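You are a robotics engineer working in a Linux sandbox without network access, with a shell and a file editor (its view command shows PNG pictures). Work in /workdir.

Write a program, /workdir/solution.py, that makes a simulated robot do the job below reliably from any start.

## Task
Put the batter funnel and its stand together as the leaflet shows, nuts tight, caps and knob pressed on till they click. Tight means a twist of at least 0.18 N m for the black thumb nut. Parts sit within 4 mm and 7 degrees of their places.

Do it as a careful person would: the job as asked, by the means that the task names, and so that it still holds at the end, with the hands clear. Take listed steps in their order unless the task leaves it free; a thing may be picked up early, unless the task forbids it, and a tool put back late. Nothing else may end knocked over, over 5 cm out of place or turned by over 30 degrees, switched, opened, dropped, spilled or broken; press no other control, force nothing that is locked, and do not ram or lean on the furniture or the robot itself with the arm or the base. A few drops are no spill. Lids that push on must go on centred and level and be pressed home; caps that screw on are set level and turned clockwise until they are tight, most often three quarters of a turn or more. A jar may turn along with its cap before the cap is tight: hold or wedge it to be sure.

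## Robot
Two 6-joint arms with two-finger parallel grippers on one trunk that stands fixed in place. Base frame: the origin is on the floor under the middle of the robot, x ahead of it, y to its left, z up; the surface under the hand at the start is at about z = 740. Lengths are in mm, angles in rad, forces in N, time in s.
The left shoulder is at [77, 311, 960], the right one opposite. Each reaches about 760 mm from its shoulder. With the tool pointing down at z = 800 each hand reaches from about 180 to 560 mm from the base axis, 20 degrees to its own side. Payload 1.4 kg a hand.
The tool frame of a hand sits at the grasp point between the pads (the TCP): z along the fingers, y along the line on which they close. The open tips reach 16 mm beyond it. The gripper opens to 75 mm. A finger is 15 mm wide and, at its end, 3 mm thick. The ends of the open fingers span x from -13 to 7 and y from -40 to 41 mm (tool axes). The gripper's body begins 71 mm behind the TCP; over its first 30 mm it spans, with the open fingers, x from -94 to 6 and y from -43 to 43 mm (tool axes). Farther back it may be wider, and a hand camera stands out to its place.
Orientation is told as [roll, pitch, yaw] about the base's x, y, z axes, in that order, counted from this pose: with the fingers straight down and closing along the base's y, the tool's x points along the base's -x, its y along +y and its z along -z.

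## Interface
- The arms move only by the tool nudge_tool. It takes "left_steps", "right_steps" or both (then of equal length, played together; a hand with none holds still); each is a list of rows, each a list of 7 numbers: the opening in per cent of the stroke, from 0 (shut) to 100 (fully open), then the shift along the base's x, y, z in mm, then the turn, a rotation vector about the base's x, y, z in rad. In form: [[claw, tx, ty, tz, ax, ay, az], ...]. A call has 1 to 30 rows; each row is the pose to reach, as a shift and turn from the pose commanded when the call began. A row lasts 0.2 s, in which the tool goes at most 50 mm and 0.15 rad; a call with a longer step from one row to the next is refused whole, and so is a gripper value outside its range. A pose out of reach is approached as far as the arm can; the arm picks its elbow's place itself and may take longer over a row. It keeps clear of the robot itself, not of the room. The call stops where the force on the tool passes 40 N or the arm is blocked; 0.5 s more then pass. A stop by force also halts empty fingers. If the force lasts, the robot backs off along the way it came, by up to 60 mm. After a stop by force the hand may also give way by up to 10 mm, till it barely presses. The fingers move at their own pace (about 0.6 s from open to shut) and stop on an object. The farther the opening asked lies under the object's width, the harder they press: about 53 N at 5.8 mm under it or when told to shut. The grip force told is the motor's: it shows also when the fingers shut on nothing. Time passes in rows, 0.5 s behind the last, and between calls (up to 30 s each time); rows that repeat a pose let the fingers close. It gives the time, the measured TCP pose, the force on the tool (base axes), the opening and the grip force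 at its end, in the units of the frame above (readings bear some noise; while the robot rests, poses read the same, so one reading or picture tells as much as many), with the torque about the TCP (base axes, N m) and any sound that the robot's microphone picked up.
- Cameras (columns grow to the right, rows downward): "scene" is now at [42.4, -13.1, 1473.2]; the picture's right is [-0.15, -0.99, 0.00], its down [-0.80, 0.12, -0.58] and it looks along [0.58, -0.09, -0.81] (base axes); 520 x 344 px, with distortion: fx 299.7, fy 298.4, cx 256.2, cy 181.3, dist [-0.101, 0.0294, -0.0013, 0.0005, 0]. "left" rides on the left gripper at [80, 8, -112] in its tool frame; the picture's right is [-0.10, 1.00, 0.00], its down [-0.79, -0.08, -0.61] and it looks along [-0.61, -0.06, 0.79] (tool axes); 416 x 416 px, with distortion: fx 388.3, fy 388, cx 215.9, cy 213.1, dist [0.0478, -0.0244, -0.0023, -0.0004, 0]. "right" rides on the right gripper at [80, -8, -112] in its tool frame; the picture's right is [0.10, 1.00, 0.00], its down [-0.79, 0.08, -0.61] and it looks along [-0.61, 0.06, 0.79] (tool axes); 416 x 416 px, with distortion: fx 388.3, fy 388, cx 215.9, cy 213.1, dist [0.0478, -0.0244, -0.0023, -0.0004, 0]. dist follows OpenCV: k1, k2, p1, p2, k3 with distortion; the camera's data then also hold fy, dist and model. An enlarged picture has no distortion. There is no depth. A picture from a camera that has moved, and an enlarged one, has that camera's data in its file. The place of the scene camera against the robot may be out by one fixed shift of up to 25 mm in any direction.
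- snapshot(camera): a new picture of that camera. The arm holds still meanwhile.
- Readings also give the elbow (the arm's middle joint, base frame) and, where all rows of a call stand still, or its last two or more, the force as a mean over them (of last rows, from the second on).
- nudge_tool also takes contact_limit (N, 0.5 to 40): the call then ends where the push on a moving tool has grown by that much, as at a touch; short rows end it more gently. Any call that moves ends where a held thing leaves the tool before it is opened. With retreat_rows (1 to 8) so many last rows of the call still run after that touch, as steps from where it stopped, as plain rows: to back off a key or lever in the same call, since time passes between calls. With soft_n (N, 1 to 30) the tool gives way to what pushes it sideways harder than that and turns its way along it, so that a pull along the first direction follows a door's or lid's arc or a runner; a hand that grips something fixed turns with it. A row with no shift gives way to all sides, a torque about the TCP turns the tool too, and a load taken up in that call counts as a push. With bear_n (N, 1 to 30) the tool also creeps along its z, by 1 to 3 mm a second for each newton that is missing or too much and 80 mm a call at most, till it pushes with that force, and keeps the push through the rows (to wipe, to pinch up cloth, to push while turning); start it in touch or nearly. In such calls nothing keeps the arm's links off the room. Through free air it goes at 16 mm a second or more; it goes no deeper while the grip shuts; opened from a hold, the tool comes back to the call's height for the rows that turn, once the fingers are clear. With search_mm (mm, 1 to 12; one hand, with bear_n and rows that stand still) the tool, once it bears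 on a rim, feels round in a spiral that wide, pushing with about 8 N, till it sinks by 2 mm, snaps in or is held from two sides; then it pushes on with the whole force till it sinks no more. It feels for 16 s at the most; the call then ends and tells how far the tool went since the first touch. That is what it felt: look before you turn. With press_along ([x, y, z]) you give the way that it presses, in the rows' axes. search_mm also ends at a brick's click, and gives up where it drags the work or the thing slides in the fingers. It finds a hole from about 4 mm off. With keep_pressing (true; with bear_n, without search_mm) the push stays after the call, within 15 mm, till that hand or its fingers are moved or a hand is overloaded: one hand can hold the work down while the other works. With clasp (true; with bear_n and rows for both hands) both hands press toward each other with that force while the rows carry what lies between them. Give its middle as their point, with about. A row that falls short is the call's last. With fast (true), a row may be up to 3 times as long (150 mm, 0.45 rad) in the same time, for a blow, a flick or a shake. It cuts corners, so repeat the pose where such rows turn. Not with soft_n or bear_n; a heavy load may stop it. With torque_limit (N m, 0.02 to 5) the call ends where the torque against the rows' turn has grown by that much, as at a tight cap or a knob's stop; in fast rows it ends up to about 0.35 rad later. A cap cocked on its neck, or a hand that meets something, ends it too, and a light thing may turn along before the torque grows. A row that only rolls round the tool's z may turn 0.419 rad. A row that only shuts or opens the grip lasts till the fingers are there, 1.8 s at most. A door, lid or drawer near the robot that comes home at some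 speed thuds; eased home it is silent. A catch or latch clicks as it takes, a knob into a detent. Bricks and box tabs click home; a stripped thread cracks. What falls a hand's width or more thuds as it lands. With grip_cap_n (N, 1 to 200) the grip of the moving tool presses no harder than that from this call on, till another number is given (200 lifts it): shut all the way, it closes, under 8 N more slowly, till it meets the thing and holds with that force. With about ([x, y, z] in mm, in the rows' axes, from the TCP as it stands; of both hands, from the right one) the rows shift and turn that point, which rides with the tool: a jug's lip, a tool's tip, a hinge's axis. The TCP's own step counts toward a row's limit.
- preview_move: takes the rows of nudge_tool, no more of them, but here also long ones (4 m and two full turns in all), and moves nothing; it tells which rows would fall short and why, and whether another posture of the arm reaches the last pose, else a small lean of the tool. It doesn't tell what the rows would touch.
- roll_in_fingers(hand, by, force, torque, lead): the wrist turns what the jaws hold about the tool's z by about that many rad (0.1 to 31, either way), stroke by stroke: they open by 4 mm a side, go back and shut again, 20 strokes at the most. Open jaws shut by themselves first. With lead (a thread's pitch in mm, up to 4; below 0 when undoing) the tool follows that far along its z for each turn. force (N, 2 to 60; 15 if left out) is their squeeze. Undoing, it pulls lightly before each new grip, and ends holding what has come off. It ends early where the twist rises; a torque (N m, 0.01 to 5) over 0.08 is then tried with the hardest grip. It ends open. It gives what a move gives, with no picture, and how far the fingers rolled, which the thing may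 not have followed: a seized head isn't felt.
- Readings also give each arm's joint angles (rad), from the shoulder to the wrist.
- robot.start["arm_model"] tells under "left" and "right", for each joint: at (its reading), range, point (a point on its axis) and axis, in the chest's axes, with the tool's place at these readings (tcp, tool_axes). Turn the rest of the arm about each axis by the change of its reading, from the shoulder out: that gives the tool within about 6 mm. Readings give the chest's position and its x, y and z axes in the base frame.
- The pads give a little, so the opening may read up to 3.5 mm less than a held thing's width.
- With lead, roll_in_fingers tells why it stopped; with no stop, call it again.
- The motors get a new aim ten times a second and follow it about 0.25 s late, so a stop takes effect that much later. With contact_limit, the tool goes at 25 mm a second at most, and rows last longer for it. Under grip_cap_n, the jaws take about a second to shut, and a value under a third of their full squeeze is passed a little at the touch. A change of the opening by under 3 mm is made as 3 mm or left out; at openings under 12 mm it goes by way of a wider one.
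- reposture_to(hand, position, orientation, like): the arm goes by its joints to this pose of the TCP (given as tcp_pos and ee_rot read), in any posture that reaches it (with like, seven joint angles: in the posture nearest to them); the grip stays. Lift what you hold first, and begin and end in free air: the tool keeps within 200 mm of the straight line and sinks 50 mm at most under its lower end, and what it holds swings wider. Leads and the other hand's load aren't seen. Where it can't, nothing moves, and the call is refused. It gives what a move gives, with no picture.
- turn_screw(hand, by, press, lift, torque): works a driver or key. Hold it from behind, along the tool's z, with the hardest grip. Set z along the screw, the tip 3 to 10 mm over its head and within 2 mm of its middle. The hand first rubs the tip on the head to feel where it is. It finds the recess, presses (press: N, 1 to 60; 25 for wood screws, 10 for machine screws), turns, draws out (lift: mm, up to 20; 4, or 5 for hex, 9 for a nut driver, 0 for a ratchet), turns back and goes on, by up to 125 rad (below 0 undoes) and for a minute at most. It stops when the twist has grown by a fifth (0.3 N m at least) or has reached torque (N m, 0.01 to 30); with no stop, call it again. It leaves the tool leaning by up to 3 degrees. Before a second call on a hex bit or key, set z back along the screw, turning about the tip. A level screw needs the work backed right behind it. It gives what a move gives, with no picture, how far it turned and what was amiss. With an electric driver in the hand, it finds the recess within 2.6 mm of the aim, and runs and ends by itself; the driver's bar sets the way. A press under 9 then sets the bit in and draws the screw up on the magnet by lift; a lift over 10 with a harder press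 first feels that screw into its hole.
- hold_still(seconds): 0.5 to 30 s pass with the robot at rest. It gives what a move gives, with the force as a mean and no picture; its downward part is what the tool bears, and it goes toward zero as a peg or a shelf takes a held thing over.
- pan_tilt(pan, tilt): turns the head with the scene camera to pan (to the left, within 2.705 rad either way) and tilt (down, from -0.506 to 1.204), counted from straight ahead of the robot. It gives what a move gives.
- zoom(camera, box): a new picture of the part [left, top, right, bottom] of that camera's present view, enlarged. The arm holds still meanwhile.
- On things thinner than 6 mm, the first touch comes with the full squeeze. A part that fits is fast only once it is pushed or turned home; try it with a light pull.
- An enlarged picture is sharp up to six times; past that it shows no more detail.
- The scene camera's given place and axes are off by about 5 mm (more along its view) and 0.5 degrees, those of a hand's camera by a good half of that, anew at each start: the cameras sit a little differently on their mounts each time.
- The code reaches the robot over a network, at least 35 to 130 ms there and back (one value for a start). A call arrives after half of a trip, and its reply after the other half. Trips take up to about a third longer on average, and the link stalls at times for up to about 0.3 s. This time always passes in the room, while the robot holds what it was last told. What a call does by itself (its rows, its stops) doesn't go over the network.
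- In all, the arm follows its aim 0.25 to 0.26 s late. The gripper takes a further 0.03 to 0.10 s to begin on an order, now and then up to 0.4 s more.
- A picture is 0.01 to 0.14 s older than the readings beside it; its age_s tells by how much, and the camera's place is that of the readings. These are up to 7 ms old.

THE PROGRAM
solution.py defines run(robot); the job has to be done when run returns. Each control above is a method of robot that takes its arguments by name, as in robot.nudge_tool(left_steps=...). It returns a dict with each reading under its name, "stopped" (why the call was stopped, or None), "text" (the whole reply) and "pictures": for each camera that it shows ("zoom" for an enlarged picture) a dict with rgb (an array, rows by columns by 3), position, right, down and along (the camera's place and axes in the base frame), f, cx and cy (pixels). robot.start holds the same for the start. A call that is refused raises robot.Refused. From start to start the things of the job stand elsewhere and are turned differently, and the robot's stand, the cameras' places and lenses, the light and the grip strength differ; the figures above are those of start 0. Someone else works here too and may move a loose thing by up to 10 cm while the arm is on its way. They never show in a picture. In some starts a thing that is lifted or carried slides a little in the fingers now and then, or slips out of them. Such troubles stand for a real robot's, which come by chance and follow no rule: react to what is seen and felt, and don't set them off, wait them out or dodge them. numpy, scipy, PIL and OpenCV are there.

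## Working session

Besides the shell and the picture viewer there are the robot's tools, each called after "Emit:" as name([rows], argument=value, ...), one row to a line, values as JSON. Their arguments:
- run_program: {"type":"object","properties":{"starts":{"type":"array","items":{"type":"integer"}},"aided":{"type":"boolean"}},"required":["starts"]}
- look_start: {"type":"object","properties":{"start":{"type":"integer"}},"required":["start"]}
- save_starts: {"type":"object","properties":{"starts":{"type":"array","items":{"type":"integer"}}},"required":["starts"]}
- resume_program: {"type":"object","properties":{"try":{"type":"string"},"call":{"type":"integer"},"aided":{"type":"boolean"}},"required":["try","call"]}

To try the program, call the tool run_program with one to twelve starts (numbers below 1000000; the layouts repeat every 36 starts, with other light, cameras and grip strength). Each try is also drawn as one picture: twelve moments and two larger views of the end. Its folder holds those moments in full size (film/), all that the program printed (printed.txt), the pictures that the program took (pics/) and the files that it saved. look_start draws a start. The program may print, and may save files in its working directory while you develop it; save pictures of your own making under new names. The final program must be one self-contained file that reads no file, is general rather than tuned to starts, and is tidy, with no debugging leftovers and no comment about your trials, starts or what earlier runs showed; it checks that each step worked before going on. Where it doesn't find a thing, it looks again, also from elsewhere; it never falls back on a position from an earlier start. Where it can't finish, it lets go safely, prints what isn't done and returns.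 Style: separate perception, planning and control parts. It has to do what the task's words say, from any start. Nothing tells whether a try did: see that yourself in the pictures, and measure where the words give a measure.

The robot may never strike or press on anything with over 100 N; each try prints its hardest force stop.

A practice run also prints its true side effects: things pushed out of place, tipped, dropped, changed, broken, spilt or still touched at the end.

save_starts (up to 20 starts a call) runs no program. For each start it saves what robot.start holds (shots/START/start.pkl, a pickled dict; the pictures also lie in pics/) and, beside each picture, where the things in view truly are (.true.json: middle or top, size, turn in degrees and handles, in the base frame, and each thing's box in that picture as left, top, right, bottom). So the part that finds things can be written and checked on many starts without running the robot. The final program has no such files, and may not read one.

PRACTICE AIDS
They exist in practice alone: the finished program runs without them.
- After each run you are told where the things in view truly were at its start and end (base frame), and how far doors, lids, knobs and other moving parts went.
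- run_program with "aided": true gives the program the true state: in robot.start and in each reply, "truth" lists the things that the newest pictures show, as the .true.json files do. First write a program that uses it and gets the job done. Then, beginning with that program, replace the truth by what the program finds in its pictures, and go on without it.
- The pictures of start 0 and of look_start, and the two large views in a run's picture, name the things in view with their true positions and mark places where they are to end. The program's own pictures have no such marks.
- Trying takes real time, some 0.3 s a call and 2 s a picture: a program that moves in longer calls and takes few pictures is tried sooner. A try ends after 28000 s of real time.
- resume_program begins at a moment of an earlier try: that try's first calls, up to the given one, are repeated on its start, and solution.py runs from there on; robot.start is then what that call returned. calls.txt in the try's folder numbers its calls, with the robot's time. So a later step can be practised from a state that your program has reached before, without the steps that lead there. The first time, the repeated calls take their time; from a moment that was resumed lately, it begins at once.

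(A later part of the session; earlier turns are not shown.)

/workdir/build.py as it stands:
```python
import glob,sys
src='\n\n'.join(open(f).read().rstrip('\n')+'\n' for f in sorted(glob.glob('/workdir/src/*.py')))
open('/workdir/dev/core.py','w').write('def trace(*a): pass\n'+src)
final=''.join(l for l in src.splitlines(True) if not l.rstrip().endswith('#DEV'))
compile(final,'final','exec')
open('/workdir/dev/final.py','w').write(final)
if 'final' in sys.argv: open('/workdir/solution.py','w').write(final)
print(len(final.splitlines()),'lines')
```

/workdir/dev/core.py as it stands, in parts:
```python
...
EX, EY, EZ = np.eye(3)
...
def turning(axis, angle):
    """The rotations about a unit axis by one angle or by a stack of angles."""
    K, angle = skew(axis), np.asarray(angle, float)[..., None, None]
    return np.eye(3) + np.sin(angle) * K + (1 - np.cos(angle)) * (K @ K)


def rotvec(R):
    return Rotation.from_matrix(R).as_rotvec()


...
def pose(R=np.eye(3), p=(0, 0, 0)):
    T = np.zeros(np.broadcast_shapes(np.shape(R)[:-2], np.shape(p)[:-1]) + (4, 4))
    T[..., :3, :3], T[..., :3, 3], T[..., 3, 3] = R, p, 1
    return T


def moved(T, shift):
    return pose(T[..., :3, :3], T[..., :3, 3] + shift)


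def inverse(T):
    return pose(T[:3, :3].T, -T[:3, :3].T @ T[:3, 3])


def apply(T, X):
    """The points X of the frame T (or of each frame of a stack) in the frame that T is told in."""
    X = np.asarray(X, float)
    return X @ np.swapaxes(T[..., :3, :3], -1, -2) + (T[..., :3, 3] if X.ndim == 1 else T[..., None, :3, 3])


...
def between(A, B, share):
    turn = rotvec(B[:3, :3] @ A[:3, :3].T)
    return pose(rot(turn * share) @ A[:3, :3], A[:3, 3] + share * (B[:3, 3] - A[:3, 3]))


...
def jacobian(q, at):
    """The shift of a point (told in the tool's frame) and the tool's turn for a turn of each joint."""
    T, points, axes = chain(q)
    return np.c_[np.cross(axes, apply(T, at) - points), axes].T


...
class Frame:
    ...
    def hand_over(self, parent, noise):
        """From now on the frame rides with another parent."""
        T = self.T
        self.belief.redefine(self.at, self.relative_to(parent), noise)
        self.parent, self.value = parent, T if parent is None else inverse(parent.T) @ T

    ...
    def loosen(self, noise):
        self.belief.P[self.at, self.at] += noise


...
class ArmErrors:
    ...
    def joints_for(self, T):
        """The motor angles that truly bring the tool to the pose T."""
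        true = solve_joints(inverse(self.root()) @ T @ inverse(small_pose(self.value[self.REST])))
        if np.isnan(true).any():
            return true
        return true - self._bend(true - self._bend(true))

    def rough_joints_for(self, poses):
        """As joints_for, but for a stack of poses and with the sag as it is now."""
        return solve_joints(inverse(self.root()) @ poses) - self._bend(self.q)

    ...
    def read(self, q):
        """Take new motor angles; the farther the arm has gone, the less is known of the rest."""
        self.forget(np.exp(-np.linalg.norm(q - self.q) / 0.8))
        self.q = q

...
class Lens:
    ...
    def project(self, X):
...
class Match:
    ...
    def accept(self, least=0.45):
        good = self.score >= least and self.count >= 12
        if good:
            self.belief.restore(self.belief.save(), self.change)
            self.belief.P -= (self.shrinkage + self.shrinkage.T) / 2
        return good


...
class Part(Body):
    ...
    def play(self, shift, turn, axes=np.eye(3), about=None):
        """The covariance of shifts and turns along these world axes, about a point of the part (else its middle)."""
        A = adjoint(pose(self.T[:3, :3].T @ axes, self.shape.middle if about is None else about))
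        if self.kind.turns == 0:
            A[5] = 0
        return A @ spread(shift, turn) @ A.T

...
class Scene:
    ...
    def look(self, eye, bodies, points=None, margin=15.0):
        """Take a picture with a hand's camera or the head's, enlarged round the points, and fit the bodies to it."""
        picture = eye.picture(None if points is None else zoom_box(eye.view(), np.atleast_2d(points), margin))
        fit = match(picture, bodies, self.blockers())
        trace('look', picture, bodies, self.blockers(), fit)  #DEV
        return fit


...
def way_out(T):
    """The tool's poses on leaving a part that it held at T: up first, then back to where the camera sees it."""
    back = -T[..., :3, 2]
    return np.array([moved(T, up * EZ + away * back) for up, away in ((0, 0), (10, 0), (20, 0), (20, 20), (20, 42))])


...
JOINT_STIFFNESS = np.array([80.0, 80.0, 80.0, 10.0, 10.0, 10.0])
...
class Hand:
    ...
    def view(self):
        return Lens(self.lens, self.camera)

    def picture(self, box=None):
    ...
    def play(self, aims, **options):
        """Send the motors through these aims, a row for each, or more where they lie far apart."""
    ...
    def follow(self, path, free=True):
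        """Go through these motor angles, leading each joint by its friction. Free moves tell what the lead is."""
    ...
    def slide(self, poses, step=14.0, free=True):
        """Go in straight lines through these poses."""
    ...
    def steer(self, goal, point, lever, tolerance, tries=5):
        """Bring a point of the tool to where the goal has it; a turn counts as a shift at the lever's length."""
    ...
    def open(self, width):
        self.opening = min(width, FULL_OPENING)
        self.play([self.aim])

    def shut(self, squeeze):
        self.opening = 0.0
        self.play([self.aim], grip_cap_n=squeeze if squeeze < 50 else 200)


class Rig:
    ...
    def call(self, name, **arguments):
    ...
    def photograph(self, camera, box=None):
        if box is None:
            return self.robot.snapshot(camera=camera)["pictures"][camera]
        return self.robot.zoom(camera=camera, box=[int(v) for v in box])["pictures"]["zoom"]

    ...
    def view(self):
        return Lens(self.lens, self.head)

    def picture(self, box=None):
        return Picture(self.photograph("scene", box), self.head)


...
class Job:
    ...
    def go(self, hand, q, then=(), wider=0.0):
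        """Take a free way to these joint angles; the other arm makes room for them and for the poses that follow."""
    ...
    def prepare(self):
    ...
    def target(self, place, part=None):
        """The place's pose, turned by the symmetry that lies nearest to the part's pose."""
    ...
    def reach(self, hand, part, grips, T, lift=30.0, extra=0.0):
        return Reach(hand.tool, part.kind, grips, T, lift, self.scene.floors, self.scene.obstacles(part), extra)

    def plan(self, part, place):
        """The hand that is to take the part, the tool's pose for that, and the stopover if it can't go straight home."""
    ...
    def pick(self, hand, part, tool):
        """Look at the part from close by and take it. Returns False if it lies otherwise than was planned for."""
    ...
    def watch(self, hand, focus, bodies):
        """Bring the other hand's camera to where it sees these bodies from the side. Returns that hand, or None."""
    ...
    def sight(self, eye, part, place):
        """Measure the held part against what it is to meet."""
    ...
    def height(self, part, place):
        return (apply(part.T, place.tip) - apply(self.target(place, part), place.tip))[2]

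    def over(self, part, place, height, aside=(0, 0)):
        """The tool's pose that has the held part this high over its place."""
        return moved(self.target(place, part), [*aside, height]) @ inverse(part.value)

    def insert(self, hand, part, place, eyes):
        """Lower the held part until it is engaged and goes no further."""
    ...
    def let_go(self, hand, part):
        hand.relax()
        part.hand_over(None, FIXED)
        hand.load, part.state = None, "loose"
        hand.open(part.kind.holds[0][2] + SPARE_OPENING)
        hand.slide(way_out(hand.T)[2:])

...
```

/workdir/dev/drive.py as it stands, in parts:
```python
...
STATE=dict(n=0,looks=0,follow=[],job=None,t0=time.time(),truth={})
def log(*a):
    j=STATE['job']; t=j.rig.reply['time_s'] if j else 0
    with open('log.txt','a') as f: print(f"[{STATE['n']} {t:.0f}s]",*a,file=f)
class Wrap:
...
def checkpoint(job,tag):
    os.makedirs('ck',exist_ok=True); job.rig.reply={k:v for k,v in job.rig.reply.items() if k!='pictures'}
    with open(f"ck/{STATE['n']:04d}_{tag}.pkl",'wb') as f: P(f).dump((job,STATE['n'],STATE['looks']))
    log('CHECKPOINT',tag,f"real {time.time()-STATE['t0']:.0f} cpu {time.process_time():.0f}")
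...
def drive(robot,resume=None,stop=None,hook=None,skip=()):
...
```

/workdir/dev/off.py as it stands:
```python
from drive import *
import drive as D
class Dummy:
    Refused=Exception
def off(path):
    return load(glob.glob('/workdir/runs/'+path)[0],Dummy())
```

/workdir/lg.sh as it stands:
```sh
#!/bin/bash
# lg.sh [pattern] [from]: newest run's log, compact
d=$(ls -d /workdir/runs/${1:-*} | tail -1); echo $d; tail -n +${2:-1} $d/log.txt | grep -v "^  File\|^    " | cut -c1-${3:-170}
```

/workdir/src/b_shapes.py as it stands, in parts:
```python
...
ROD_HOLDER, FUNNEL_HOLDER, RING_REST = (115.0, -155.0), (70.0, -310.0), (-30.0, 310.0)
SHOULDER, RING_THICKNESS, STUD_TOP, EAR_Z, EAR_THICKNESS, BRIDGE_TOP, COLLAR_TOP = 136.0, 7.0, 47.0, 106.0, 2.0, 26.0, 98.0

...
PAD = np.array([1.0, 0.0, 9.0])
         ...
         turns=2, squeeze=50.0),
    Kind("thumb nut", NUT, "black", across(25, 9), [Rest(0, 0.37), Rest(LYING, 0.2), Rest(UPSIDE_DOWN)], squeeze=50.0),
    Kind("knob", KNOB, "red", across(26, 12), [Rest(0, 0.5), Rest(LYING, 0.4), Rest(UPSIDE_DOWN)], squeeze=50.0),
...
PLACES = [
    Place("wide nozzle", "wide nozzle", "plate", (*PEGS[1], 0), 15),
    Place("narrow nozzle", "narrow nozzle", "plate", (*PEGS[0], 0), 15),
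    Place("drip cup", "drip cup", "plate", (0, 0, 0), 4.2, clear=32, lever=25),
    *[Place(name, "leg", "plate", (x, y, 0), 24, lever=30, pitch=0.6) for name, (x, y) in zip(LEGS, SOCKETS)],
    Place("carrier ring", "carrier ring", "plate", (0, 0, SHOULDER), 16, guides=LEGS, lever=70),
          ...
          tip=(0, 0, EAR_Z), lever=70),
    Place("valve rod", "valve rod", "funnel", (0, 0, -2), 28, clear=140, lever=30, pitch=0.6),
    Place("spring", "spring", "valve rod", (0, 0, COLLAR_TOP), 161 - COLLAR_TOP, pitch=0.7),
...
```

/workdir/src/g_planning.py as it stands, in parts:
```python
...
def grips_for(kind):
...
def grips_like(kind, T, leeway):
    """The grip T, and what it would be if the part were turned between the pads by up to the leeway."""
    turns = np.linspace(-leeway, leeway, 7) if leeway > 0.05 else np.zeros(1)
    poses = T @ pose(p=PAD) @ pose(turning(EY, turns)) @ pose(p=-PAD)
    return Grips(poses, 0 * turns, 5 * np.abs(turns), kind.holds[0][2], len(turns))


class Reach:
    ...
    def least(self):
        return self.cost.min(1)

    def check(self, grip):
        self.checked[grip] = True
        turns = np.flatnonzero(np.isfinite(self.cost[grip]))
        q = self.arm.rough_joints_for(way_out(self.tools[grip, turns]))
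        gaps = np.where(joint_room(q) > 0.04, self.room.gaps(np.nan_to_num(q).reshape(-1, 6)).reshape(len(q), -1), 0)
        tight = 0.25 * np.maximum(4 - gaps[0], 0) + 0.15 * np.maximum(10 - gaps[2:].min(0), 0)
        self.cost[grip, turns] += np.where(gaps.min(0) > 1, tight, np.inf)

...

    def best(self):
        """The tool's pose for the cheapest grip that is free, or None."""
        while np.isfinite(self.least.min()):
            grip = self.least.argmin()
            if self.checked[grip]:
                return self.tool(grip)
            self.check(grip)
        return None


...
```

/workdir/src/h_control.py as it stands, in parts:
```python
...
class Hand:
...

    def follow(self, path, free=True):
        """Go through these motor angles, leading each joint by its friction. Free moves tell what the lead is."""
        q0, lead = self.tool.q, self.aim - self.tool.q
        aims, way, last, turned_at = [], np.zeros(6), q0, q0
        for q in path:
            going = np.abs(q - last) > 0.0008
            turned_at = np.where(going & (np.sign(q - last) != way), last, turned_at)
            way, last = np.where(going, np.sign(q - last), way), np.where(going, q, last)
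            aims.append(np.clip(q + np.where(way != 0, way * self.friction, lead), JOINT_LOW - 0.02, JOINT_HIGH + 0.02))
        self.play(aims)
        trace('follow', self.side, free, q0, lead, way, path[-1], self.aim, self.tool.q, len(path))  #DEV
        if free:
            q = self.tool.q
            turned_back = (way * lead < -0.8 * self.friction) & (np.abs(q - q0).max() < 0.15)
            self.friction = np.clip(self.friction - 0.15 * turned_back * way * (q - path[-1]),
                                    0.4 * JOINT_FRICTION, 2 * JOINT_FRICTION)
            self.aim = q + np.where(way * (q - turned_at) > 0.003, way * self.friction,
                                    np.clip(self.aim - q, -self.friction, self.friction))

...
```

View /workdir/pics/a.png

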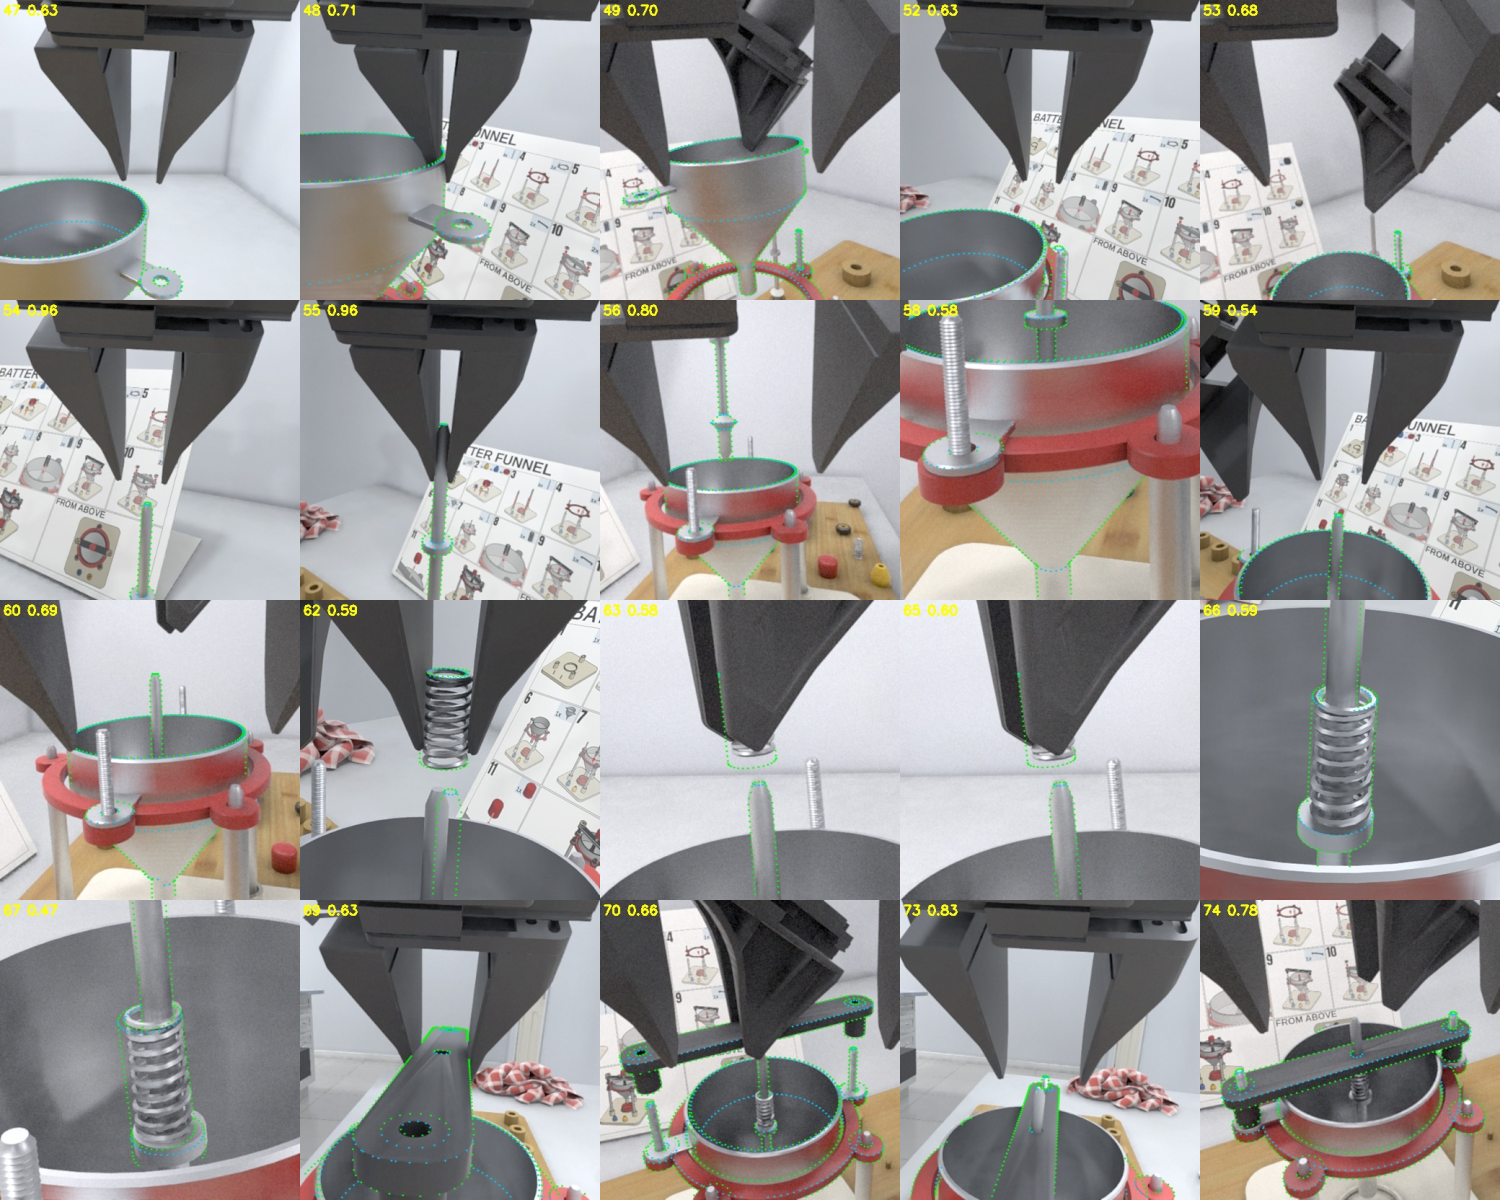

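```bash
cd /workdir; python3 - <<'E'
import re
p='src/b_shapes.py'; s=open(p).read()
s=s.replace("47.0, 106.0, 2.0, 26.0","47.0, 106.0, 2.6, 26.0").replace('"funnel", (0, 0, -2), 28','"funnel", (0, 0, 2), 24')
open(p,'w').write(s)
p='src/g_planning.py'; s=open(p).read()
s=s.replace('''    def best(self):
''','''    def arc(self, grip):
        """The longest run of the grip's free tool poses round the part, clockwise, that the joints can follow."""
        if not self.checked[grip]:
            self.check(grip)
        free = self.cost[grip] < self.cost[grip].min() + 2.5
        q = self.arm.rough_joints_for(self.tools[grip])
        joined = free & np.roll(free, 1) & (np.abs(q - np.roll(q, 1, 0)).max(1) < 0.6)
        runs = [[k, *(j - 1 for j in itertools.takewhile(joined.__getitem__, range(k, k - 16, -1)))]
                for k in np.flatnonzero(free)]
        return self.tools[grip, max(runs, key=len, default=[])]

    def best(self):
''')
open(p,'w').write(s)
E
python3 build.py; cat > solution.py <<'E'
import sys
sys.path.insert(0,'/workdir/dev')
from drive import *
def tr(): return [(t['centre'],t['yaw'],t['tilt']) for t in STATE['last_truth'] if 'nut' in t['name'] and t['centre'][2]>900]
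def hook(job):
    place=PLACES[15]; part=[p for p in job.scene.parts if p.kind.name=='thumb nut'][1]
    hand,tool,_=job.plan(part,place); job.pick(hand,part,tool)
    grip=inverse(part.value); arc=job.reach(hand,part,grips_like(part.kind,grip,0),job.target(place),place.clear).arc(0); log('arc',len(arc))
    job.go(hand,hand.tool.joints_for(moved(arc[0],place.clear*EZ)))
    part.loosen(part.play([2.0, 0.4, 2.0], [0.015, 0.06, 0.015], hand.T[:3, :3], apply(grip, PAD)))
    helper=job.watch(hand,apply(part.T,place.tip)-6*EZ,[part,job.fitted[place.carrier]]); eyes=[helper,hand]
    for e in eyes: job.sight(e,part,place)
    pt=apply(part.value,place.tip)
    hand.slide([job.over(part,place,place.entry+8)])
    for e in eyes: job.sight(e,part,place)
    hand.steer(job.over(part,place,place.entry+2.5),pt,12,.6)
    hand.slide([job.over(part,place,place.entry-6)],2.5,free=False)
    log('h',job.height(part,place),job.rig.reply[hand.side+'_wrist_force'])
    job.sight(helper,part,place); log('h',job.height(part,place),tr())
    checkpoint(job,'nut')
    for k in range(3):
        T=job.over(part,place,job.height(part,place)-4); c=job.target(place)[:3,3]
        hand.slide([pose(p=c)@pose(turning(EZ,-a))@pose(p=-c)@T for a in np.arange(1,8)*.1],20,free=False)
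        job.sight(helper,part,place); log('h',job.height(part,place),tr(),job.rig.reply[hand.side+'_ft_torque'],job.rig.reply[hand.side+'_wrist_force'],(hand.aim-hand.tool.q)*1e3)
        if k*7*.1+1.4>len(arc)*.26: break
    checkpoint(job,'nut1')
def run(robot): drive(robot,resume='015_start11/ck/0312_end.pkl',hook=hook)
E
```

```text
1758 lines
```

Emit:
resume_program(try="015_start11", call=312, aided=true)

```text
start 11: the program ran to its end; ended at 379 s after 21 calls; force stops 0; side effects: dropper nut is still touched; picture: runs/016_start11/film.png
truly, at the start (base frame, mm): stand leg middle [610.0, 297.0, 828.0], turned -90.0 degrees; stand leg middle [610.0, 239.0, 828.0], turned -90.0 degrees; drip cup middle [507.0, 147.0, 763.0], turned -10.0 degrees; narrow nozzle middle [491.0, -222.0, 763.0], turned -136.0 degrees; wide nozzle middle [337.0, -171.0, 763.0], turned -114.0 degrees; carrier ring middle [463.0, 280.0, 785.0], turned -90.0 degrees; steel batter funnel middle [595.0, -381.0, 815.0], turned -134.0 degrees; valve rod middle [600.0, -185.0, 832.0], turned -90.0 degrees; valve spring middle [356.0, -229.0, 765.0], turned -94.0 degrees; valve bridge middle [440.0, -340.0, 765.0], turned -90.0 degrees; leg cap middle [298.0, -9.0, 747.0], turned -8.0 degrees; leg cap middle [444.0, 129.0, 759.0], turned -5.0 degrees; leg cap middle [607.0, 149.0, 759.0], turned 76.0 degrees; black thumb nut middle [370.0, -300.0, 759.0], turned -90.0 degrees; black thumb nut middle [335.0, -436.0, 759.0], turned -42.0 degrees; valve knob middle [401.0, -177.0, 763.0], turned 118.0 degrees
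truly, at the end (base frame, mm): stand leg middle [431.0, -83.0, 842.0], turned -135.0 degrees; stand leg middle [433.0, 24.0, 842.0], turned -133.0 degrees; stand leg middle [562.0, -31.0, 842.0], turned -121.0 degrees; drip cup middle [507.0, 147.0, 763.0], turned -10.0 degrees; narrow nozzle middle [491.0, -222.0, 763.0], turned -136.0 degrees; wide nozzle middle [337.0, -171.0, 763.0], turned -114.0 degrees; carrier ring middle [495.0, -30.0, 926.0], turned -91.0 degrees; steel batter funnel middle [486.0, -30.0, 866.0], turned -91.0 degrees; valve rod middle [486.0, -30.0, 885.0], turned -76.0 degrees; valve spring middle [487.0, -30.0, 916.0], turned -65.0 degrees; valve bridge middle [487.0, -29.0, 925.0], turned 89.0 degrees; leg cap middle [298.0, -9.0, 747.0], turned -8.0 degrees; leg cap middle [444.0, 129.0, 759.0], turned -5.0 degrees; leg cap middle [607.0, 149.0, 759.0], turned 76.0 degrees; black thumb nut middle [485.0, -106.0, 951.0], turned -70.0 degrees; valve knob middle [401.0, -177.0, 763.0], turned 118.0 degrees
```

```bash
cd /workdir; ./lg.sh '*' 1 220
```

```text
/workdir/runs/016_start11
[312 353s] plan thumb nut right 8.1 20.0 True
[314 358s] look 75 r 0.56 s2.2 thumb nut:0.56/285/3.2
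[315 359s] steer right [-0.2  0.1 -0.6  0.5  8.3  8.7] 0
[318 362s] steer right [-2.4 -0.2 -0.3 -6.2  8.5 -7.5] 1
[319 363s] grip 24.3 54.8
[320 364s] arc 4
[323 371s] look 76 l 0.82 s3.3 thumb nut:0.80/133/3.5 carrier ring:0.78/49/1.4 bridge:0.84/277/1.3
[324 371s] look 77 r 0.74 s3.5 thumb nut:0.45/148/1.7 carrier ring:0.76/335/1.3 bridge:0.84/378/1.4
[326 372s] look 78 l 0.78 s1.2 thumb nut:0.64/146/0.2 carrier ring:0.86/52/0.1 bridge:0.83/302/0.1
[327 372s] look 79 r 0.76 s1.6 thumb nut:0.52/159/0.1 carrier ring:0.83/321/0.1 bridge:0.80/366/0.2
[329 374s] steer right [  0.2   0.2  -0.3  -0.  -15.1   4.6] 2
[330 376s] h 6.901472646630737 [6.4, 2.2, 4.2]
[331 376s] look 80 l 0.77 s4.1 thumb nut:0.64/165/0.5 carrier ring:0.00/9/0.4 bridge:0.82/347/0.4
[331 376s] h 6.561469939557014 [([485.0, -105.0, 951.0], -31.0, 0)]
[331 376s] CHECKPOINT nut real 391 cpu 2
[333 379s] look 81 l 0.47 s2.2 thumb nut:0.52/98/0.8 carrier ring:0.00/11/0.2 bridge:0.45/354/0.2
[333 379s] h 6.759078930113105 [([485.0, -106.0, 951.0], -70.0, 0)] [-0.01, 0.01, 0.08] [1.0, -1.5, 1.5] [  4.2  -8.6  10.3 -10.7  -8.6 -15.2]
[333 379s] CHECKPOINT nut1 real 406 cpu 2
```

```bash
cd /workdir; sed -i 's/free = self.cost\[grip\] < self.cost\[grip\].min() + 2.5/free = np.isfinite(self.cost[grip])/' src/g_planning.py; sed -i 's/across(25, 9)/across(25, 10)/' src/b_shapes.py; python3 build.py; cd dev; cat > t9.py <<'E'
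from off import *
job=off('016_start11/ck/*_nut.pkl'); part=job.rig.hands[1].load; grips=grips_for(part.kind); base=job.rig.base.T.copy()
for X,Y in ((485,-30),(385,-130),(385,70),(535,-130),(535,70)):
  job.rig.base.value=moved(base,[485-X,-30-Y,0])
  for place in PLACES[14:16]:
    for hand in job.rig.hands:
        t=time.time(); r=job.reach(hand,part,grips,job.target(place),10,np.where((grips.pitch>-.1)&(grips.pitch<1.3),0,np.inf))
        n=np.array([len(r.arc(g)) if np.isfinite(r.least[g]) else 0 for g in range(len(grips.T))]).reshape(4,-1)[:,17:25]
        print(X,Y,place.name[:5],hand.side[0],n[2],n[3],round(time.time()-t,1))
E
python3 t9.py
```

```text
1758 lines
485 -30 left  l [0 0 4 8 9 9 9 8] [0 0 3 7 9 9 9 8] 0.3
485 -30 left  r [0 0 0 2 6 7 6 5] [0 0 0 2 6 7 6 5] 0.2
485 -30 right l [0 0 0 0 2 6 5 5] [0 0 0 0 5 6 5 5] 0.2
485 -30 right r [ 0  0  6  8  9 10 10  8] [ 0  0  6  8  9 10 10  8] 0.3
385 -130 left  l [0 0 6 8 9 9 9 8] [0 0 5 8 9 9 9 8] 0.3
385 -130 left  r [ 0  4 10 10 10  8  7  5] [ 0  2  9 10 10  8  7  5] 0.4
385 -130 right l [0 0 0 0 2 5 4 4] [0 0 0 0 3 5 4 4] 0.2
385 -130 right r [ 2 11 11 11  9 10  9  7] [ 0 11 11 11 11  9  9  7] 0.5
385 70 left  l [ 3 12 12 11 11 10 10  8] [ 3 12 11 11 11 10 10  8] 0.4
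385 70 left  r [0 0 0 2 6 6 5 4] [0 0 0 2 6 6 5 4] 0.2
385 70 right l [0 0 9 9 4 7 6 5] [0 0 9 9 9 7 6 5] 0.4
385 70 right r [ 0  0  8  9 10 10  9  8] [ 0  0  7  9  9 10  9  8] 0.3
535 -130 left  l [0 0 0 0 4 6 8 8] [0 0 0 0 4 6 8 8] 0.1
535 -130 left  r [0 0 0 5 7 8 7 6] [0 0 0 4 7 8 7 6] 0.2
535 -130 right l [0 0 0 0 0 0 3 3] [0 0 0 0 0 0 3 3] 0.1
535 -130 right r [0 0 4 8 8 9 9 8] [0 0 4 8 9 9 9 8] 0.3
535 70 left  l [0 0 3 8 9 9 9 8] [0 0 3 8 9 9 9 8] 0.2
535 70 left  r [0 0 0 0 0 1 4 4] [0 0 0 0 0 2 4 4] 0.1
535 70 right l [0 0 0 0 3 7 6 5] [0 0 0 0 6 7 6 5] 0.2
535 70 right r [0 0 0 0 6 7 9 8] [0 0 0 0 6 7 9 8] 0.2
```

```bash
cd /workdir; cat > solution.py <<'E'
import sys
sys.path.insert(0,'/workdir/dev')
from drive import *
def tr(): return [(t['centre'],t['yaw'],t['tilt']) for t in STATE['last_truth'] if ('nut' in t['name'] or 'carrier' in t['name']) and t['centre'][2]>900]
def hook(job):
    place=PLACES[15]; hand=job.rig.hands[1]; helper=job.rig.hands[0]; part=hand.load; grips=grips_for(part.kind)
    job.let_go(hand,part); part.hand_over(job.fitted['carrier ring'],part.play(.5,.01))
    for n in range(14):
        r=job.reach(hand,part,grips,part.T,10); g=2*36+17+4; arc=r.arc(g)
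        if n==0: job.go(hand,hand.tool.joints_for(way_out(arc[0])[2]))
        hand.slide([moved(arc[0],3*EZ)]); hand.steer(arc[0],PAD,25,1.2,2); hand.shut(15)
        try: hand.follow([hand.tool.joints_for(moved(between(a,b,s),-2*EZ)) for a,b in zip(arc,arc[1:]) for s in (.5,1)],False)
        except Trouble as e: log(e)
        rep=job.rig.reply; lag=hand.aim-hand.tool.q; J=jacobian(hand.tool.q,PAD); W=np.linalg.solve(J.T*[1e-3,1e-3,1e-3,1,1,1],JOINT_STIFFNESS*lag)
        msg=(len(arc),hand.width,rep['right_ft_torque'],rep['right_wrist_force'],lag*1e3,W[3:]*100)
        hand.open(39); part.loosen(part.play([.3,.3,1],.003))
        job.scene.look(helper,[part,job.fitted['bridge'],job.fitted['carrier ring']],part.middle,30).accept()
        log('h',job.height(part,place),tr(),*msg)
        if abs(W[5])>.3: break
        hand.slide([moved(T,3*EZ) for T in arc[::-1]],30)
    checkpoint(job,'nut2')
def run(robot): drive(robot,resume='016_start11/ck/0333_nut1.pkl',hook=hook)
E
```

```text
(no output)
```

Emit:
resume_program(try="016_start11", call=333, aided=true)

```text
start 11: the program ran to its end; ended at 395 s after 10 calls; force stops 0; side effects: none; picture: runs/017_start11/film.png
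truly, at the start (base frame, mm): stand leg middle [610.0, 297.0, 828.0], turned -90.0 degrees; stand leg middle [610.0, 239.0, 828.0], turned -90.0 degrees; drip cup middle [507.0, 147.0, 763.0], turned -10.0 degrees; narrow nozzle middle [491.0, -222.0, 763.0], turned -136.0 degrees; wide nozzle middle [337.0, -171.0, 763.0], turned -114.0 degrees; carrier ring middle [463.0, 280.0, 785.0], turned -90.0 degrees; steel batter funnel middle [595.0, -381.0, 815.0], turned -134.0 degrees; valve rod middle [600.0, -185.0, 832.0], turned -90.0 degrees; valve spring middle [356.0, -229.0, 765.0], turned -94.0 degrees; valve bridge middle [440.0, -340.0, 765.0], turned -90.0 degrees; leg cap middle [298.0, -9.0, 747.0], turned -8.0 degrees; leg cap middle [444.0, 129.0, 759.0], turned -5.0 degrees; leg cap middle [607.0, 149.0, 759.0], turned 76.0 degrees; black thumb nut middle [370.0, -300.0, 759.0], turned -90.0 degrees; black thumb nut middle [335.0, -436.0, 759.0], turned -42.0 degrees; valve knob middle [401.0, -177.0, 763.0], turned 118.0 degrees
truly, at the end (base frame, mm): stand leg middle [431.0, -84.0, 842.0], turned -135.0 degrees; stand leg middle [431.0, 24.0, 842.0], turned -133.0 degrees; drip cup middle [507.0, 147.0, 763.0], turned -10.0 degrees; narrow nozzle middle [491.0, -222.0, 763.0], turned -136.0 degrees; wide nozzle middle [337.0, -171.0, 763.0], turned -114.0 degrees; carrier ring middle [493.0, -30.0, 925.0], turned -90.0 degrees; steel batter funnel middle [485.0, -30.0, 866.0], turned -90.0 degrees; valve rod middle [485.0, -30.0, 885.0], turned -75.0 degrees; valve spring middle [485.0, -31.0, 916.0], turned -64.0 degrees; valve bridge middle [485.0, -30.0, 925.0], turned 90.0 degrees; leg cap middle [298.0, -9.0, 747.0], turned -8.0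 degrees; leg cap middle [444.0, 129.0, 759.0], turned -5.0 degrees; leg cap middle [607.0, 149.0, 759.0], turned 76.0 degrees; black thumb nut middle [485.0, -106.0, 950.0], turned 172.0 degrees; valve knob middle [401.0, -177.0, 763.0], turned 118.0 degrees; enamel foot plate middle [473.0, -30.0, 771.0], turned -90.0 degrees
```

```bash
cd /workdir; ./lg.sh '*' 1 240 | grep -v "steer\|look"
```

```text
/workdir/runs/017_start11
[343 395s] h 6.185114043275917 [([493.0, -30.0, 925.0], -90.0, 0), ([485.0, -106.0, 950.0], 172.0, 0)] 9 24.8 [-0.07, 0.02, 0.09] [-3.8, -3.2, -0.2] [  4.9  22.2 -22.9  21.1  -4.1 -24.3] [-297.3  495.4 -330.2]
[343 395s] CHECKPOINT nut2 real 69 cpu 1
```

```bash
cd /workdir; python3 - <<'E'
p='src/h_control.py'; s=open(p).read()
s=s.replace("def follow(self, path, free=True):","def follow(self, path, free=True, **options):").replace("        self.play(aims)\n","        self.play(aims, **options)\n")
open(p,'w').write(s)
s=open('solution.py').read()
s=s.replace("for s in (.5,1)],False)","for s in (.5,1)],False,torque_limit=.12)").replace("        if abs(W[5])>.3: break\n","        if stops>1: break\n").replace("except Trouble as e: log(e)","except Trouble as e: stops+=1").replace("    for n in range(14):","    stops=0\n    for n in range(24):").replace(",lag*1e3,W[3:]*100)",",lag*1e3)")
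s=s.replace("hand.slide([moved(T,3*EZ) for T in arc[::-1]],30)","k=np.argmax([(T[:3,:3]*hand.T[:3,:3]).sum() for T in arc]); hand.slide([moved(T,3*EZ) for T in arc[k::-1]],30)")
open('solution.py','w').write(s)
E
python3 build.py
```

```text
1758 lines
```

Emit:
resume_program(try="016_start11", call=333, aided=true)

```text
start 11: the program ran to its end; ended at 646 s after 135 calls; force stops 0; side effects: none; picture: runs/018_start11/film.png
truly, at the start (base frame, mm): stand leg middle [610.0, 297.0, 828.0], turned -90.0 degrees; stand leg middle [610.0, 239.0, 828.0], turned -90.0 degrees; drip cup middle [507.0, 147.0, 763.0], turned -10.0 degrees; narrow nozzle middle [491.0, -222.0, 763.0], turned -136.0 degrees; wide nozzle middle [337.0, -171.0, 763.0], turned -114.0 degrees; carrier ring middle [463.0, 280.0, 785.0], turned -90.0 degrees; steel batter funnel middle [595.0, -381.0, 815.0], turned -134.0 degrees; valve rod middle [600.0, -185.0, 832.0], turned -90.0 degrees; valve spring middle [356.0, -229.0, 765.0], turned -94.0 degrees; valve bridge middle [440.0, -340.0, 765.0], turned -90.0 degrees; leg cap middle [298.0, -9.0, 747.0], turned -8.0 degrees; leg cap middle [444.0, 129.0, 759.0], turned -5.0 degrees; leg cap middle [607.0, 149.0, 759.0], turned 76.0 degrees; black thumb nut middle [370.0, -300.0, 759.0], turned -90.0 degrees; black thumb nut middle [335.0, -436.0, 759.0], turned -42.0 degrees; valve knob middle [401.0, -177.0, 763.0], turned 118.0 degrees
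truly, at the end (base frame, mm): stand leg middle [432.0, -84.0, 842.0], turned -137.0 degrees; stand leg middle [431.0, 23.0, 842.0], turned -130.0 degrees; stand leg middle [561.0, -30.0, 842.0], turned -120.0 degrees; drip cup middle [507.0, 147.0, 763.0], turned -10.0 degrees; narrow nozzle middle [491.0, -222.0, 763.0], turned -136.0 degrees; wide nozzle middle [337.0, -171.0, 763.0], turned -114.0 degrees; carrier ring middle [494.0, -30.0, 925.0], turned -90.0 degrees; steel batter funnel middle [485.0, -31.0, 866.0], turned -90.0 degrees; valve rod middle [485.0, -31.0, 885.0], turned -76.0 degrees; valve spring middle [486.0, -32.0, 916.0], turned -65.0 degrees; valve bridge middle [485.0, -31.0, 925.0], turned 89.0 degrees; leg cap middle [298.0, -9.0, 747.0], turned -8.0 degrees; leg cap middle [444.0, 129.0, 759.0], turned -5.0 degrees; leg cap middle [607.0, 149.0, 759.0], turned 76.0 degrees; black thumb nut middle [484.0, -106.0, 945.0], turned -35.0 degrees; black thumb nut middle [335.0, -436.0, 759.0], turned -42.0 degrees
```

```bash
cd /workdir; ./lg.sh '*' 1 240 | grep -v "steer\|look" | sed 's/\.0\b//g'
```

```text
/workdir/runs/018_start11
[344 397s] h 6.815961779276222 [([494, -30, 925], -90, 0), ([485, -106, 950], 173, 0)] 9 25.1 [-0.07, 0.05, 0.05] [-4.2, -3.9, -0.4] [  7.   33.1 -40.4  28.8  -9.  -19. ]
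[351 411s] h 6.528521971751502 [([494, -30, 925], -90, 0), ([485, -106, 950], 56, 0)] 9 24.6 [-0.01, 0.04, 0.07] [-0.7, -0.5, 0.5] [  2.8  19.9  -7.1   7.4   0.5 -19.2]
[357 424s] h 5.791867322245025 [([494, -30, 925], -90, 0), ([485, -106, 950], -63, 0)] 9 24.6 [0.04, 0.06, 0.08] [-3.4, -2.9, 0.2] [  1.5  18.4  -0.8   1.8   8.8 -14.9]
[364 439s] h 6.661847268902761 [([494, -30, 925], -90, 0), ([485, -106, 949], 179, 0)] 9 24.6 [-0.04, -0.01, 0.05] [-1.9, -3, -0.1] [  1.5  13.9  -3.8   2.9   3.9 -10.7]
[370 452s] h 6.222918624186832 [([494, -30, 925], -90, 0), ([485, -106, 949], 63, 0)] 9 24.3 [-0.01, 0.02, 0.08] [-4.9, -4.8, -0.3] [  2.   17.5  -1.7   1.9   5.  -20. ]
[377 466s] h 5.980485800388692 [([494, -30, 925], -90, 0), ([485, -106, 949], -56, 0)] 9 24.3 [0.04, -0.01, 0.04] [-3.5, -3.8, -0.7] [  2.9  18.4 -13.3  17.    4.9 -21.7]
[384 481s] h 6.124986181684108 [([494, -30, 925], -90, 0), ([485, -106, 948], -174, 0)] 9 24.3 [0.07, -0.07, 0.07] [-3.6, -3.9, -0.7] [  3.6  21.8 -16.9  13.5  -9.3 -15.8]
[391 495s] h 7.616631041949518 [([494, -30, 925], -90, 0), ([485, -106, 948], 68, 0)] 9 24.3 [-0.07, 0.01, 0.08] [-4, -3.3, -0.5] [ -0.8  13.9  -9.7   4.    4.8 -16.4]
[397 508s] h 5.822601740980872 [([493, -30, 925], -90, 0), ([485, -106, 948], -51, 0)] 9 24.3 [0.01, 0.07, 0.1] [-5.6, -5.3, -0.7] [  2.   11.7   6.4  -3.    8.1 -17.2]
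[404 522s] h 4.22858667415926 [([494, -30, 925], -90, 0), ([485, -106, 948], -170, 0)] 9 24.3 [-0.02, -0.01, 0.08] [-5.2, -4.4, -0.6] [  1.9   7.7   9.  -13.9  -5.6  -8.1]
[410 535s] h 4.891128476627614 [([494, -30, 925], -90, 0), ([485, -106, 947], 70, 0)] 9 24.6 [0.11, -0.01, 0.04] [-5, -5.1, 0] [  1.3   2.8  15.2 -13.9  -1.2  -9. ]
[418 551s] h 4.6433791177599915 [([494, -30, 925], -90, 0), ([485, -106, 947], -51, 0)] 9 24.3 [0.01, 0.05, 0.06] [-4.3, -4.1, 0.3] [  2.8   5.6  15.3 -12.4   5.1 -15.4]
[426 567s] h 3.1914475218146663 [([493, -30, 925], -90, 0), ([485, -106, 946], -170, 0)] 9 24.3 [-0.03, 0.03, 0.06] [-4.6, -5, 0] [  2.   15.6   6.  -13.4   2.6 -18.4]
[434 582s] h 4.0884811180521865 [([493, -30, 925], -90, 0), ([485, -106, 946], 72, 0)] 9 24.3 [0.07, -0.07, 0.08] [-3.4, -2.9, 0] [  4.    5.2  12.9 -14.4  -8.5 -11.3]
[441 595s] h 3.8084966956736253 [([493, -30, 925], -90, 0), ([484, -106, 946], -49, 0)] 9 24.6 [0, -0.02, 0.08] [-4.6, -5.2, -0.3] [  3.9   0.1  22.8 -24.7   0.3  -4.6]
[448 610s] h 3.5810073162308527 [([493, -30, 925], -90, 0), ([485, -106, 945], -169, 0)] 9 24.3 [0.03, 0.05, 0.04] [-4.8, -4.3, -0.2] [  2.1  25.2 -21.   13.5  -4.4 -13.9]
[454 622s] h 2.1753665381727387 [([494, -30, 925], -90, 0), ([485, -106, 945], 72, 0)] 9 24.3 [0.02, -0.04, 0.04] [-4.8, -3.5, 0.1] [  4.4  18.    0.2   4.2   4.7 -17.6]
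[459 630s] STOPPED stopped in row 15 (right hand): the torque grew by the amount asked; the commanded pose is now the measured one
[461 637s] h 2.153882053529287 [([494, -30, 925], -90, 0), ([484, -106, 945], -30, 0)] 9 24.6 [-0.02, 0.01, -0.01] [2.2, 1.5, 1.5] [0. 0. 0. 0. 0. 0.]
[466 644s] STOPPED stopped in row 3 (right hand): the torque grew by the amount asked; the commanded pose is now the measured one
[468 646s] h 1.8504663870407967 [([494, -30, 925], -90, 0), ([484, -106, 945], -35, 0)] 9 24.3 [0.05, 0.02, -0.05] [-3.8, -1.1, -0.2] [0. 0. 0. 0. 0. 0.]
[468 646s] CHECKPOINT nut2 real 633 cpu 4
```

```bash
cd /workdir
cat > solution.py <<'E'
import sys
sys.path.insert(0,'/workdir/dev')
from drive import *
def tr(): return [(t['centre'],t['yaw']) for t in STATE['last_truth'] if ('nut' in t['name'] or 'carrier' in t['name']) and t['centre'][2]>900 or 'plate' in t['name']]
def hook(job):
    place=PLACES[15]; hand=job.rig.hands[1]; helper=job.rig.hands[0]; part=[p for p in job.scene.parts if p.kind.name=='thumb nut'][1]; grips=grips_for(part.kind)
    part.value=pose(p=place.at)
    for lim in (.2,.2,.3,.3,.45,.45,.7,1.0,1.5):
        r=job.reach(hand,part,grips,part.T,10); g=2*36+17+4; arc=r.arc(g)[2:6]
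        hand.slide([moved(arc[0],3*EZ)]); hand.steer(arc[0],PAD,25,1.2,2); hand.shut(50); q0=hand.T; t0=job.rig.reply['right_ft_torque']
        try: hand.follow([hand.tool.joints_for(between(a,b,s)) for a,b in zip(arc,arc[1:]) for s in np.arange(1,11)/10],False,torque_limit=lim)
        except Trouble as e: pass
        rep=job.rig.reply; msg=(lim,np.degrees(rotvec(hand.T[:3,:3]@q0[:3,:3].T)),t0,rep['right_ft_torque'],rep['right_wrist_force'],[l for l in rep['text'].splitlines() if 'heard' in l])
        job.rig.picture(); held=tr(); hand.open(39); job.rig.picture()
        log('T',held,tr(),*msg)
def run(robot): drive(robot,resume='018_start11/ck/0468_nut2.pkl',hook=hook)
E
```

```text
(no output)
```

Emit:
resume_program(try="018_start11", call=468, aided=true)

```text
start 11: the program ran to its end; ended at 742 s after 60 calls; force stops 0; side effects: none; picture: runs/019_start11/film.png
truly, at the start (base frame, mm): stand leg middle [610.0, 297.0, 828.0], turned -90.0 degrees; stand leg middle [610.0, 239.0, 828.0], turned -90.0 degrees; drip cup middle [507.0, 147.0, 763.0], turned -10.0 degrees; narrow nozzle middle [491.0, -222.0, 763.0], turned -136.0 degrees; wide nozzle middle [337.0, -171.0, 763.0], turned -114.0 degrees; carrier ring middle [463.0, 280.0, 785.0], turned -90.0 degrees; steel batter funnel middle [595.0, -381.0, 815.0], turned -134.0 degrees; valve rod middle [600.0, -185.0, 832.0], turned -90.0 degrees; valve spring middle [356.0, -229.0, 765.0], turned -94.0 degrees; valve bridge middle [440.0, -340.0, 765.0], turned -90.0 degrees; leg cap middle [298.0, -9.0, 747.0], turned -8.0 degrees; leg cap middle [444.0, 129.0, 759.0], turned -5.0 degrees; leg cap middle [607.0, 149.0, 759.0], turned 76.0 degrees; black thumb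 nut middle [370.0, -300.0, 759.0], turned -90.0 degrees; black thumb nut middle [335.0, -436.0, 759.0], turned -42.0 degrees; valve knob middle [401.0, -177.0, 763.0], turned 118.0 degrees
truly, at the end (base frame, mm): stand leg middle [432.0, -84.0, 842.0], turned -142.0 degrees; stand leg middle [431.0, 23.0, 842.0], turned -129.0 degrees; stand leg middle [561.0, -29.0, 842.0], turned -119.0 degrees; drip cup middle [507.0, 147.0, 763.0], turned -10.0 degrees; wide nozzle middle [337.0, -171.0, 763.0], turned -114.0 degrees; carrier ring middle [494.0, -30.0, 925.0], turned -90.0 degrees; steel batter funnel middle [485.0, -30.0, 866.0], turned -89.0 degrees; valve rod middle [485.0, -30.0, 885.0], turned -75.0 degrees; valve spring middle [486.0, -30.0, 916.0], turned -64.0 degrees; valve bridge middle [485.0, -30.0, 925.0], turned 90.0 degrees; leg cap middle [298.0, -9.0, 747.0], turned -8.0 degrees; leg cap middle [444.0, 129.0, 759.0], turned -5.0 degrees; leg cap middle [607.0, 149.0, 759.0], turned 76.0 degrees; black thumb nut middle [486.0, -106.0, 945.0], turned -93.0 degrees; black thumb nut middle [335.0, -436.0, 759.0], turned -42.0 degrees; valve knob middle [401.0, -177.0, 763.0], turned 118.0 degrees
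```

```bash
cd /workdir; ./lg.sh '*' 1 340 | grep -v "steer\|look" | sed 's/\.0\b//g; s/(right hand).*//'
```

```text
/workdir/runs/019_start11
[473 650s] STOPPED stopped in row 4 
[476 653s] T [([495, -29, 926], -93), ([482, -105, 945], -39)] [([495, -30, 926], -93), ([482, -106, 945], -39)] 0.2 [-0.   0.1 -2.2] [0.03, -0.07, 0] [0.04, -0.04, 0.07] [-1.4, 0, 0.7] []
[480 655s] STOPPED stopped in row 5 
[483 658s] T [([494, -31, 926], -95), ([480, -106, 945], -42)] [([494, -31, 926], -94), ([481, -107, 945], -41)] 0.2 [ 0.1 -0.1 -3.8] [0, -0.01, -0.05] [-0.06, 0.11, 0.12] [-0.2, -0.9, 0.1] []
[487 661s] STOPPED stopped in row 15 
[490 668s] T [([493, -31, 926], -95), ([477, -106, 945], -58)] [([493, -30, 925], -90), ([485, -106, 945], -53)] 0.3 [ -0.1  -0.3 -17.9] [0, -0.11, -0.01] [0.1, 0.08, 0.13] [-1.2, -0.5, -1.2] []
[493 670s] STOPPED stopped in row 18 
[496 678s] T [([494, -31, 926], -95), ([479, -105, 945], -68)] [([495, -32, 926], -93), ([482, -107, 945], -66)] 0.3 [ -0.4   0.2 -22.2] [0, -0.04, -0.04] [0.06, 0.15, 0.13] [-0.4, -1.5, 0.2] []
[499 681s] STOPPED stopped in row 30 
[502 692s] T [([493, -31, 926], -95), ([478, -106, 945], -83)] [([494, -30, 925], -90), ([485, -106, 945], -79)] 0.45 [ -0.4   0.2 -39.3] [-0.07, -0.07, -0.01] [0.07, 0.07, 0.06] [-0.1, -0.5, -1] []
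[505 696s] STOPPED stopped in row 12 
[508 702s] T [([493, -31, 926], -96), ([477, -106, 945], -85)] [([494, -30, 925], -90), ([485, -106, 945], -80)] 0.45 [  0.3  -0.4 -11.1] [-0.05, -0.02, -0.03] [0.09, 0.15, 0.23] [0.6, -0.9, -0.6] []
[514 714s] T [([494, -31, 926], -96), ([478, -106, 945], -94)] [([494, -30, 925], -90), ([485, -106, 945], -89)] 0.7 [ -0.1  -0.1 -42. ] [-0.02, -0.01, -0.02] [0.03, -0.05, 0.31] [-1.9, -2.7, -0.4] []
[521 729s] T [([494, -31, 926], -96), ([478, -106, 945], -98)] [([494, -30, 925], -90), ([485, -106, 945], -92)] 1 [ -0.8  -0.4 -43.1] [-0.01, 0.01, -0.01] [0.05, 0, 0.42] [-3.4, -2.3, 0.2] []
[528 742s] T [([494, -31, 926], -96), ([477, -106, 945], -100)] [([494, -30, 925], -90), ([486, -106, 945], -93)] 1.5 [ -0.5   0.1 -43. ] [0.02, 0.02, -0.03] [0.05, 0, 0.48] [-1.9, -2.5, -2.6] []
```

```bash
cd /workdir
cat > solution.py <<'E'
import sys
sys.path.insert(0,'/workdir/dev')
from drive import *
import drive as D
class Done(Exception): pass
def collect(job):
    rig=job.rig; things={}; tiles=[]
    X=np.array([(x,y,z) for x in(-230,280) for y in(-640,0,640) for z in (740,900)]); u=rig.view().project(X); lo=np.maximum(u.min(0),0); hi=np.minimum(u.max(0),[520,344])
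    for x in np.linspace(lo[0],hi[0]-90,int(np.ceil((hi[0]-lo[0]-90)/80))+1):
        for y in np.linspace(lo[1],hi[1]-60,int(np.ceil((hi[1]-lo[1]-60)/50))+1):
            d=rig.photograph('scene',[x,y,x+90,y+60]); tiles.append({k:d[k] for k in d})
            for t in STATE.get('last_truth',[]): things[t['name'],tuple(t['centre'])]=t
    whole=rig.photograph('scene')
    pickle.dump((tiles,list(things.values()),whole),open('mosaic.pkl','wb')); checkpoint(job,'survey')
    rig.call('pan_tilt',pan=0.,tilt=-.5); raise Done
D.truth_survey=collect
def run(robot):
    robot=Wrap(robot); job=STATE['job']=Job(robot)
    try: job.prepare()
    except Done: pass
E
```

```text
(no output)
```

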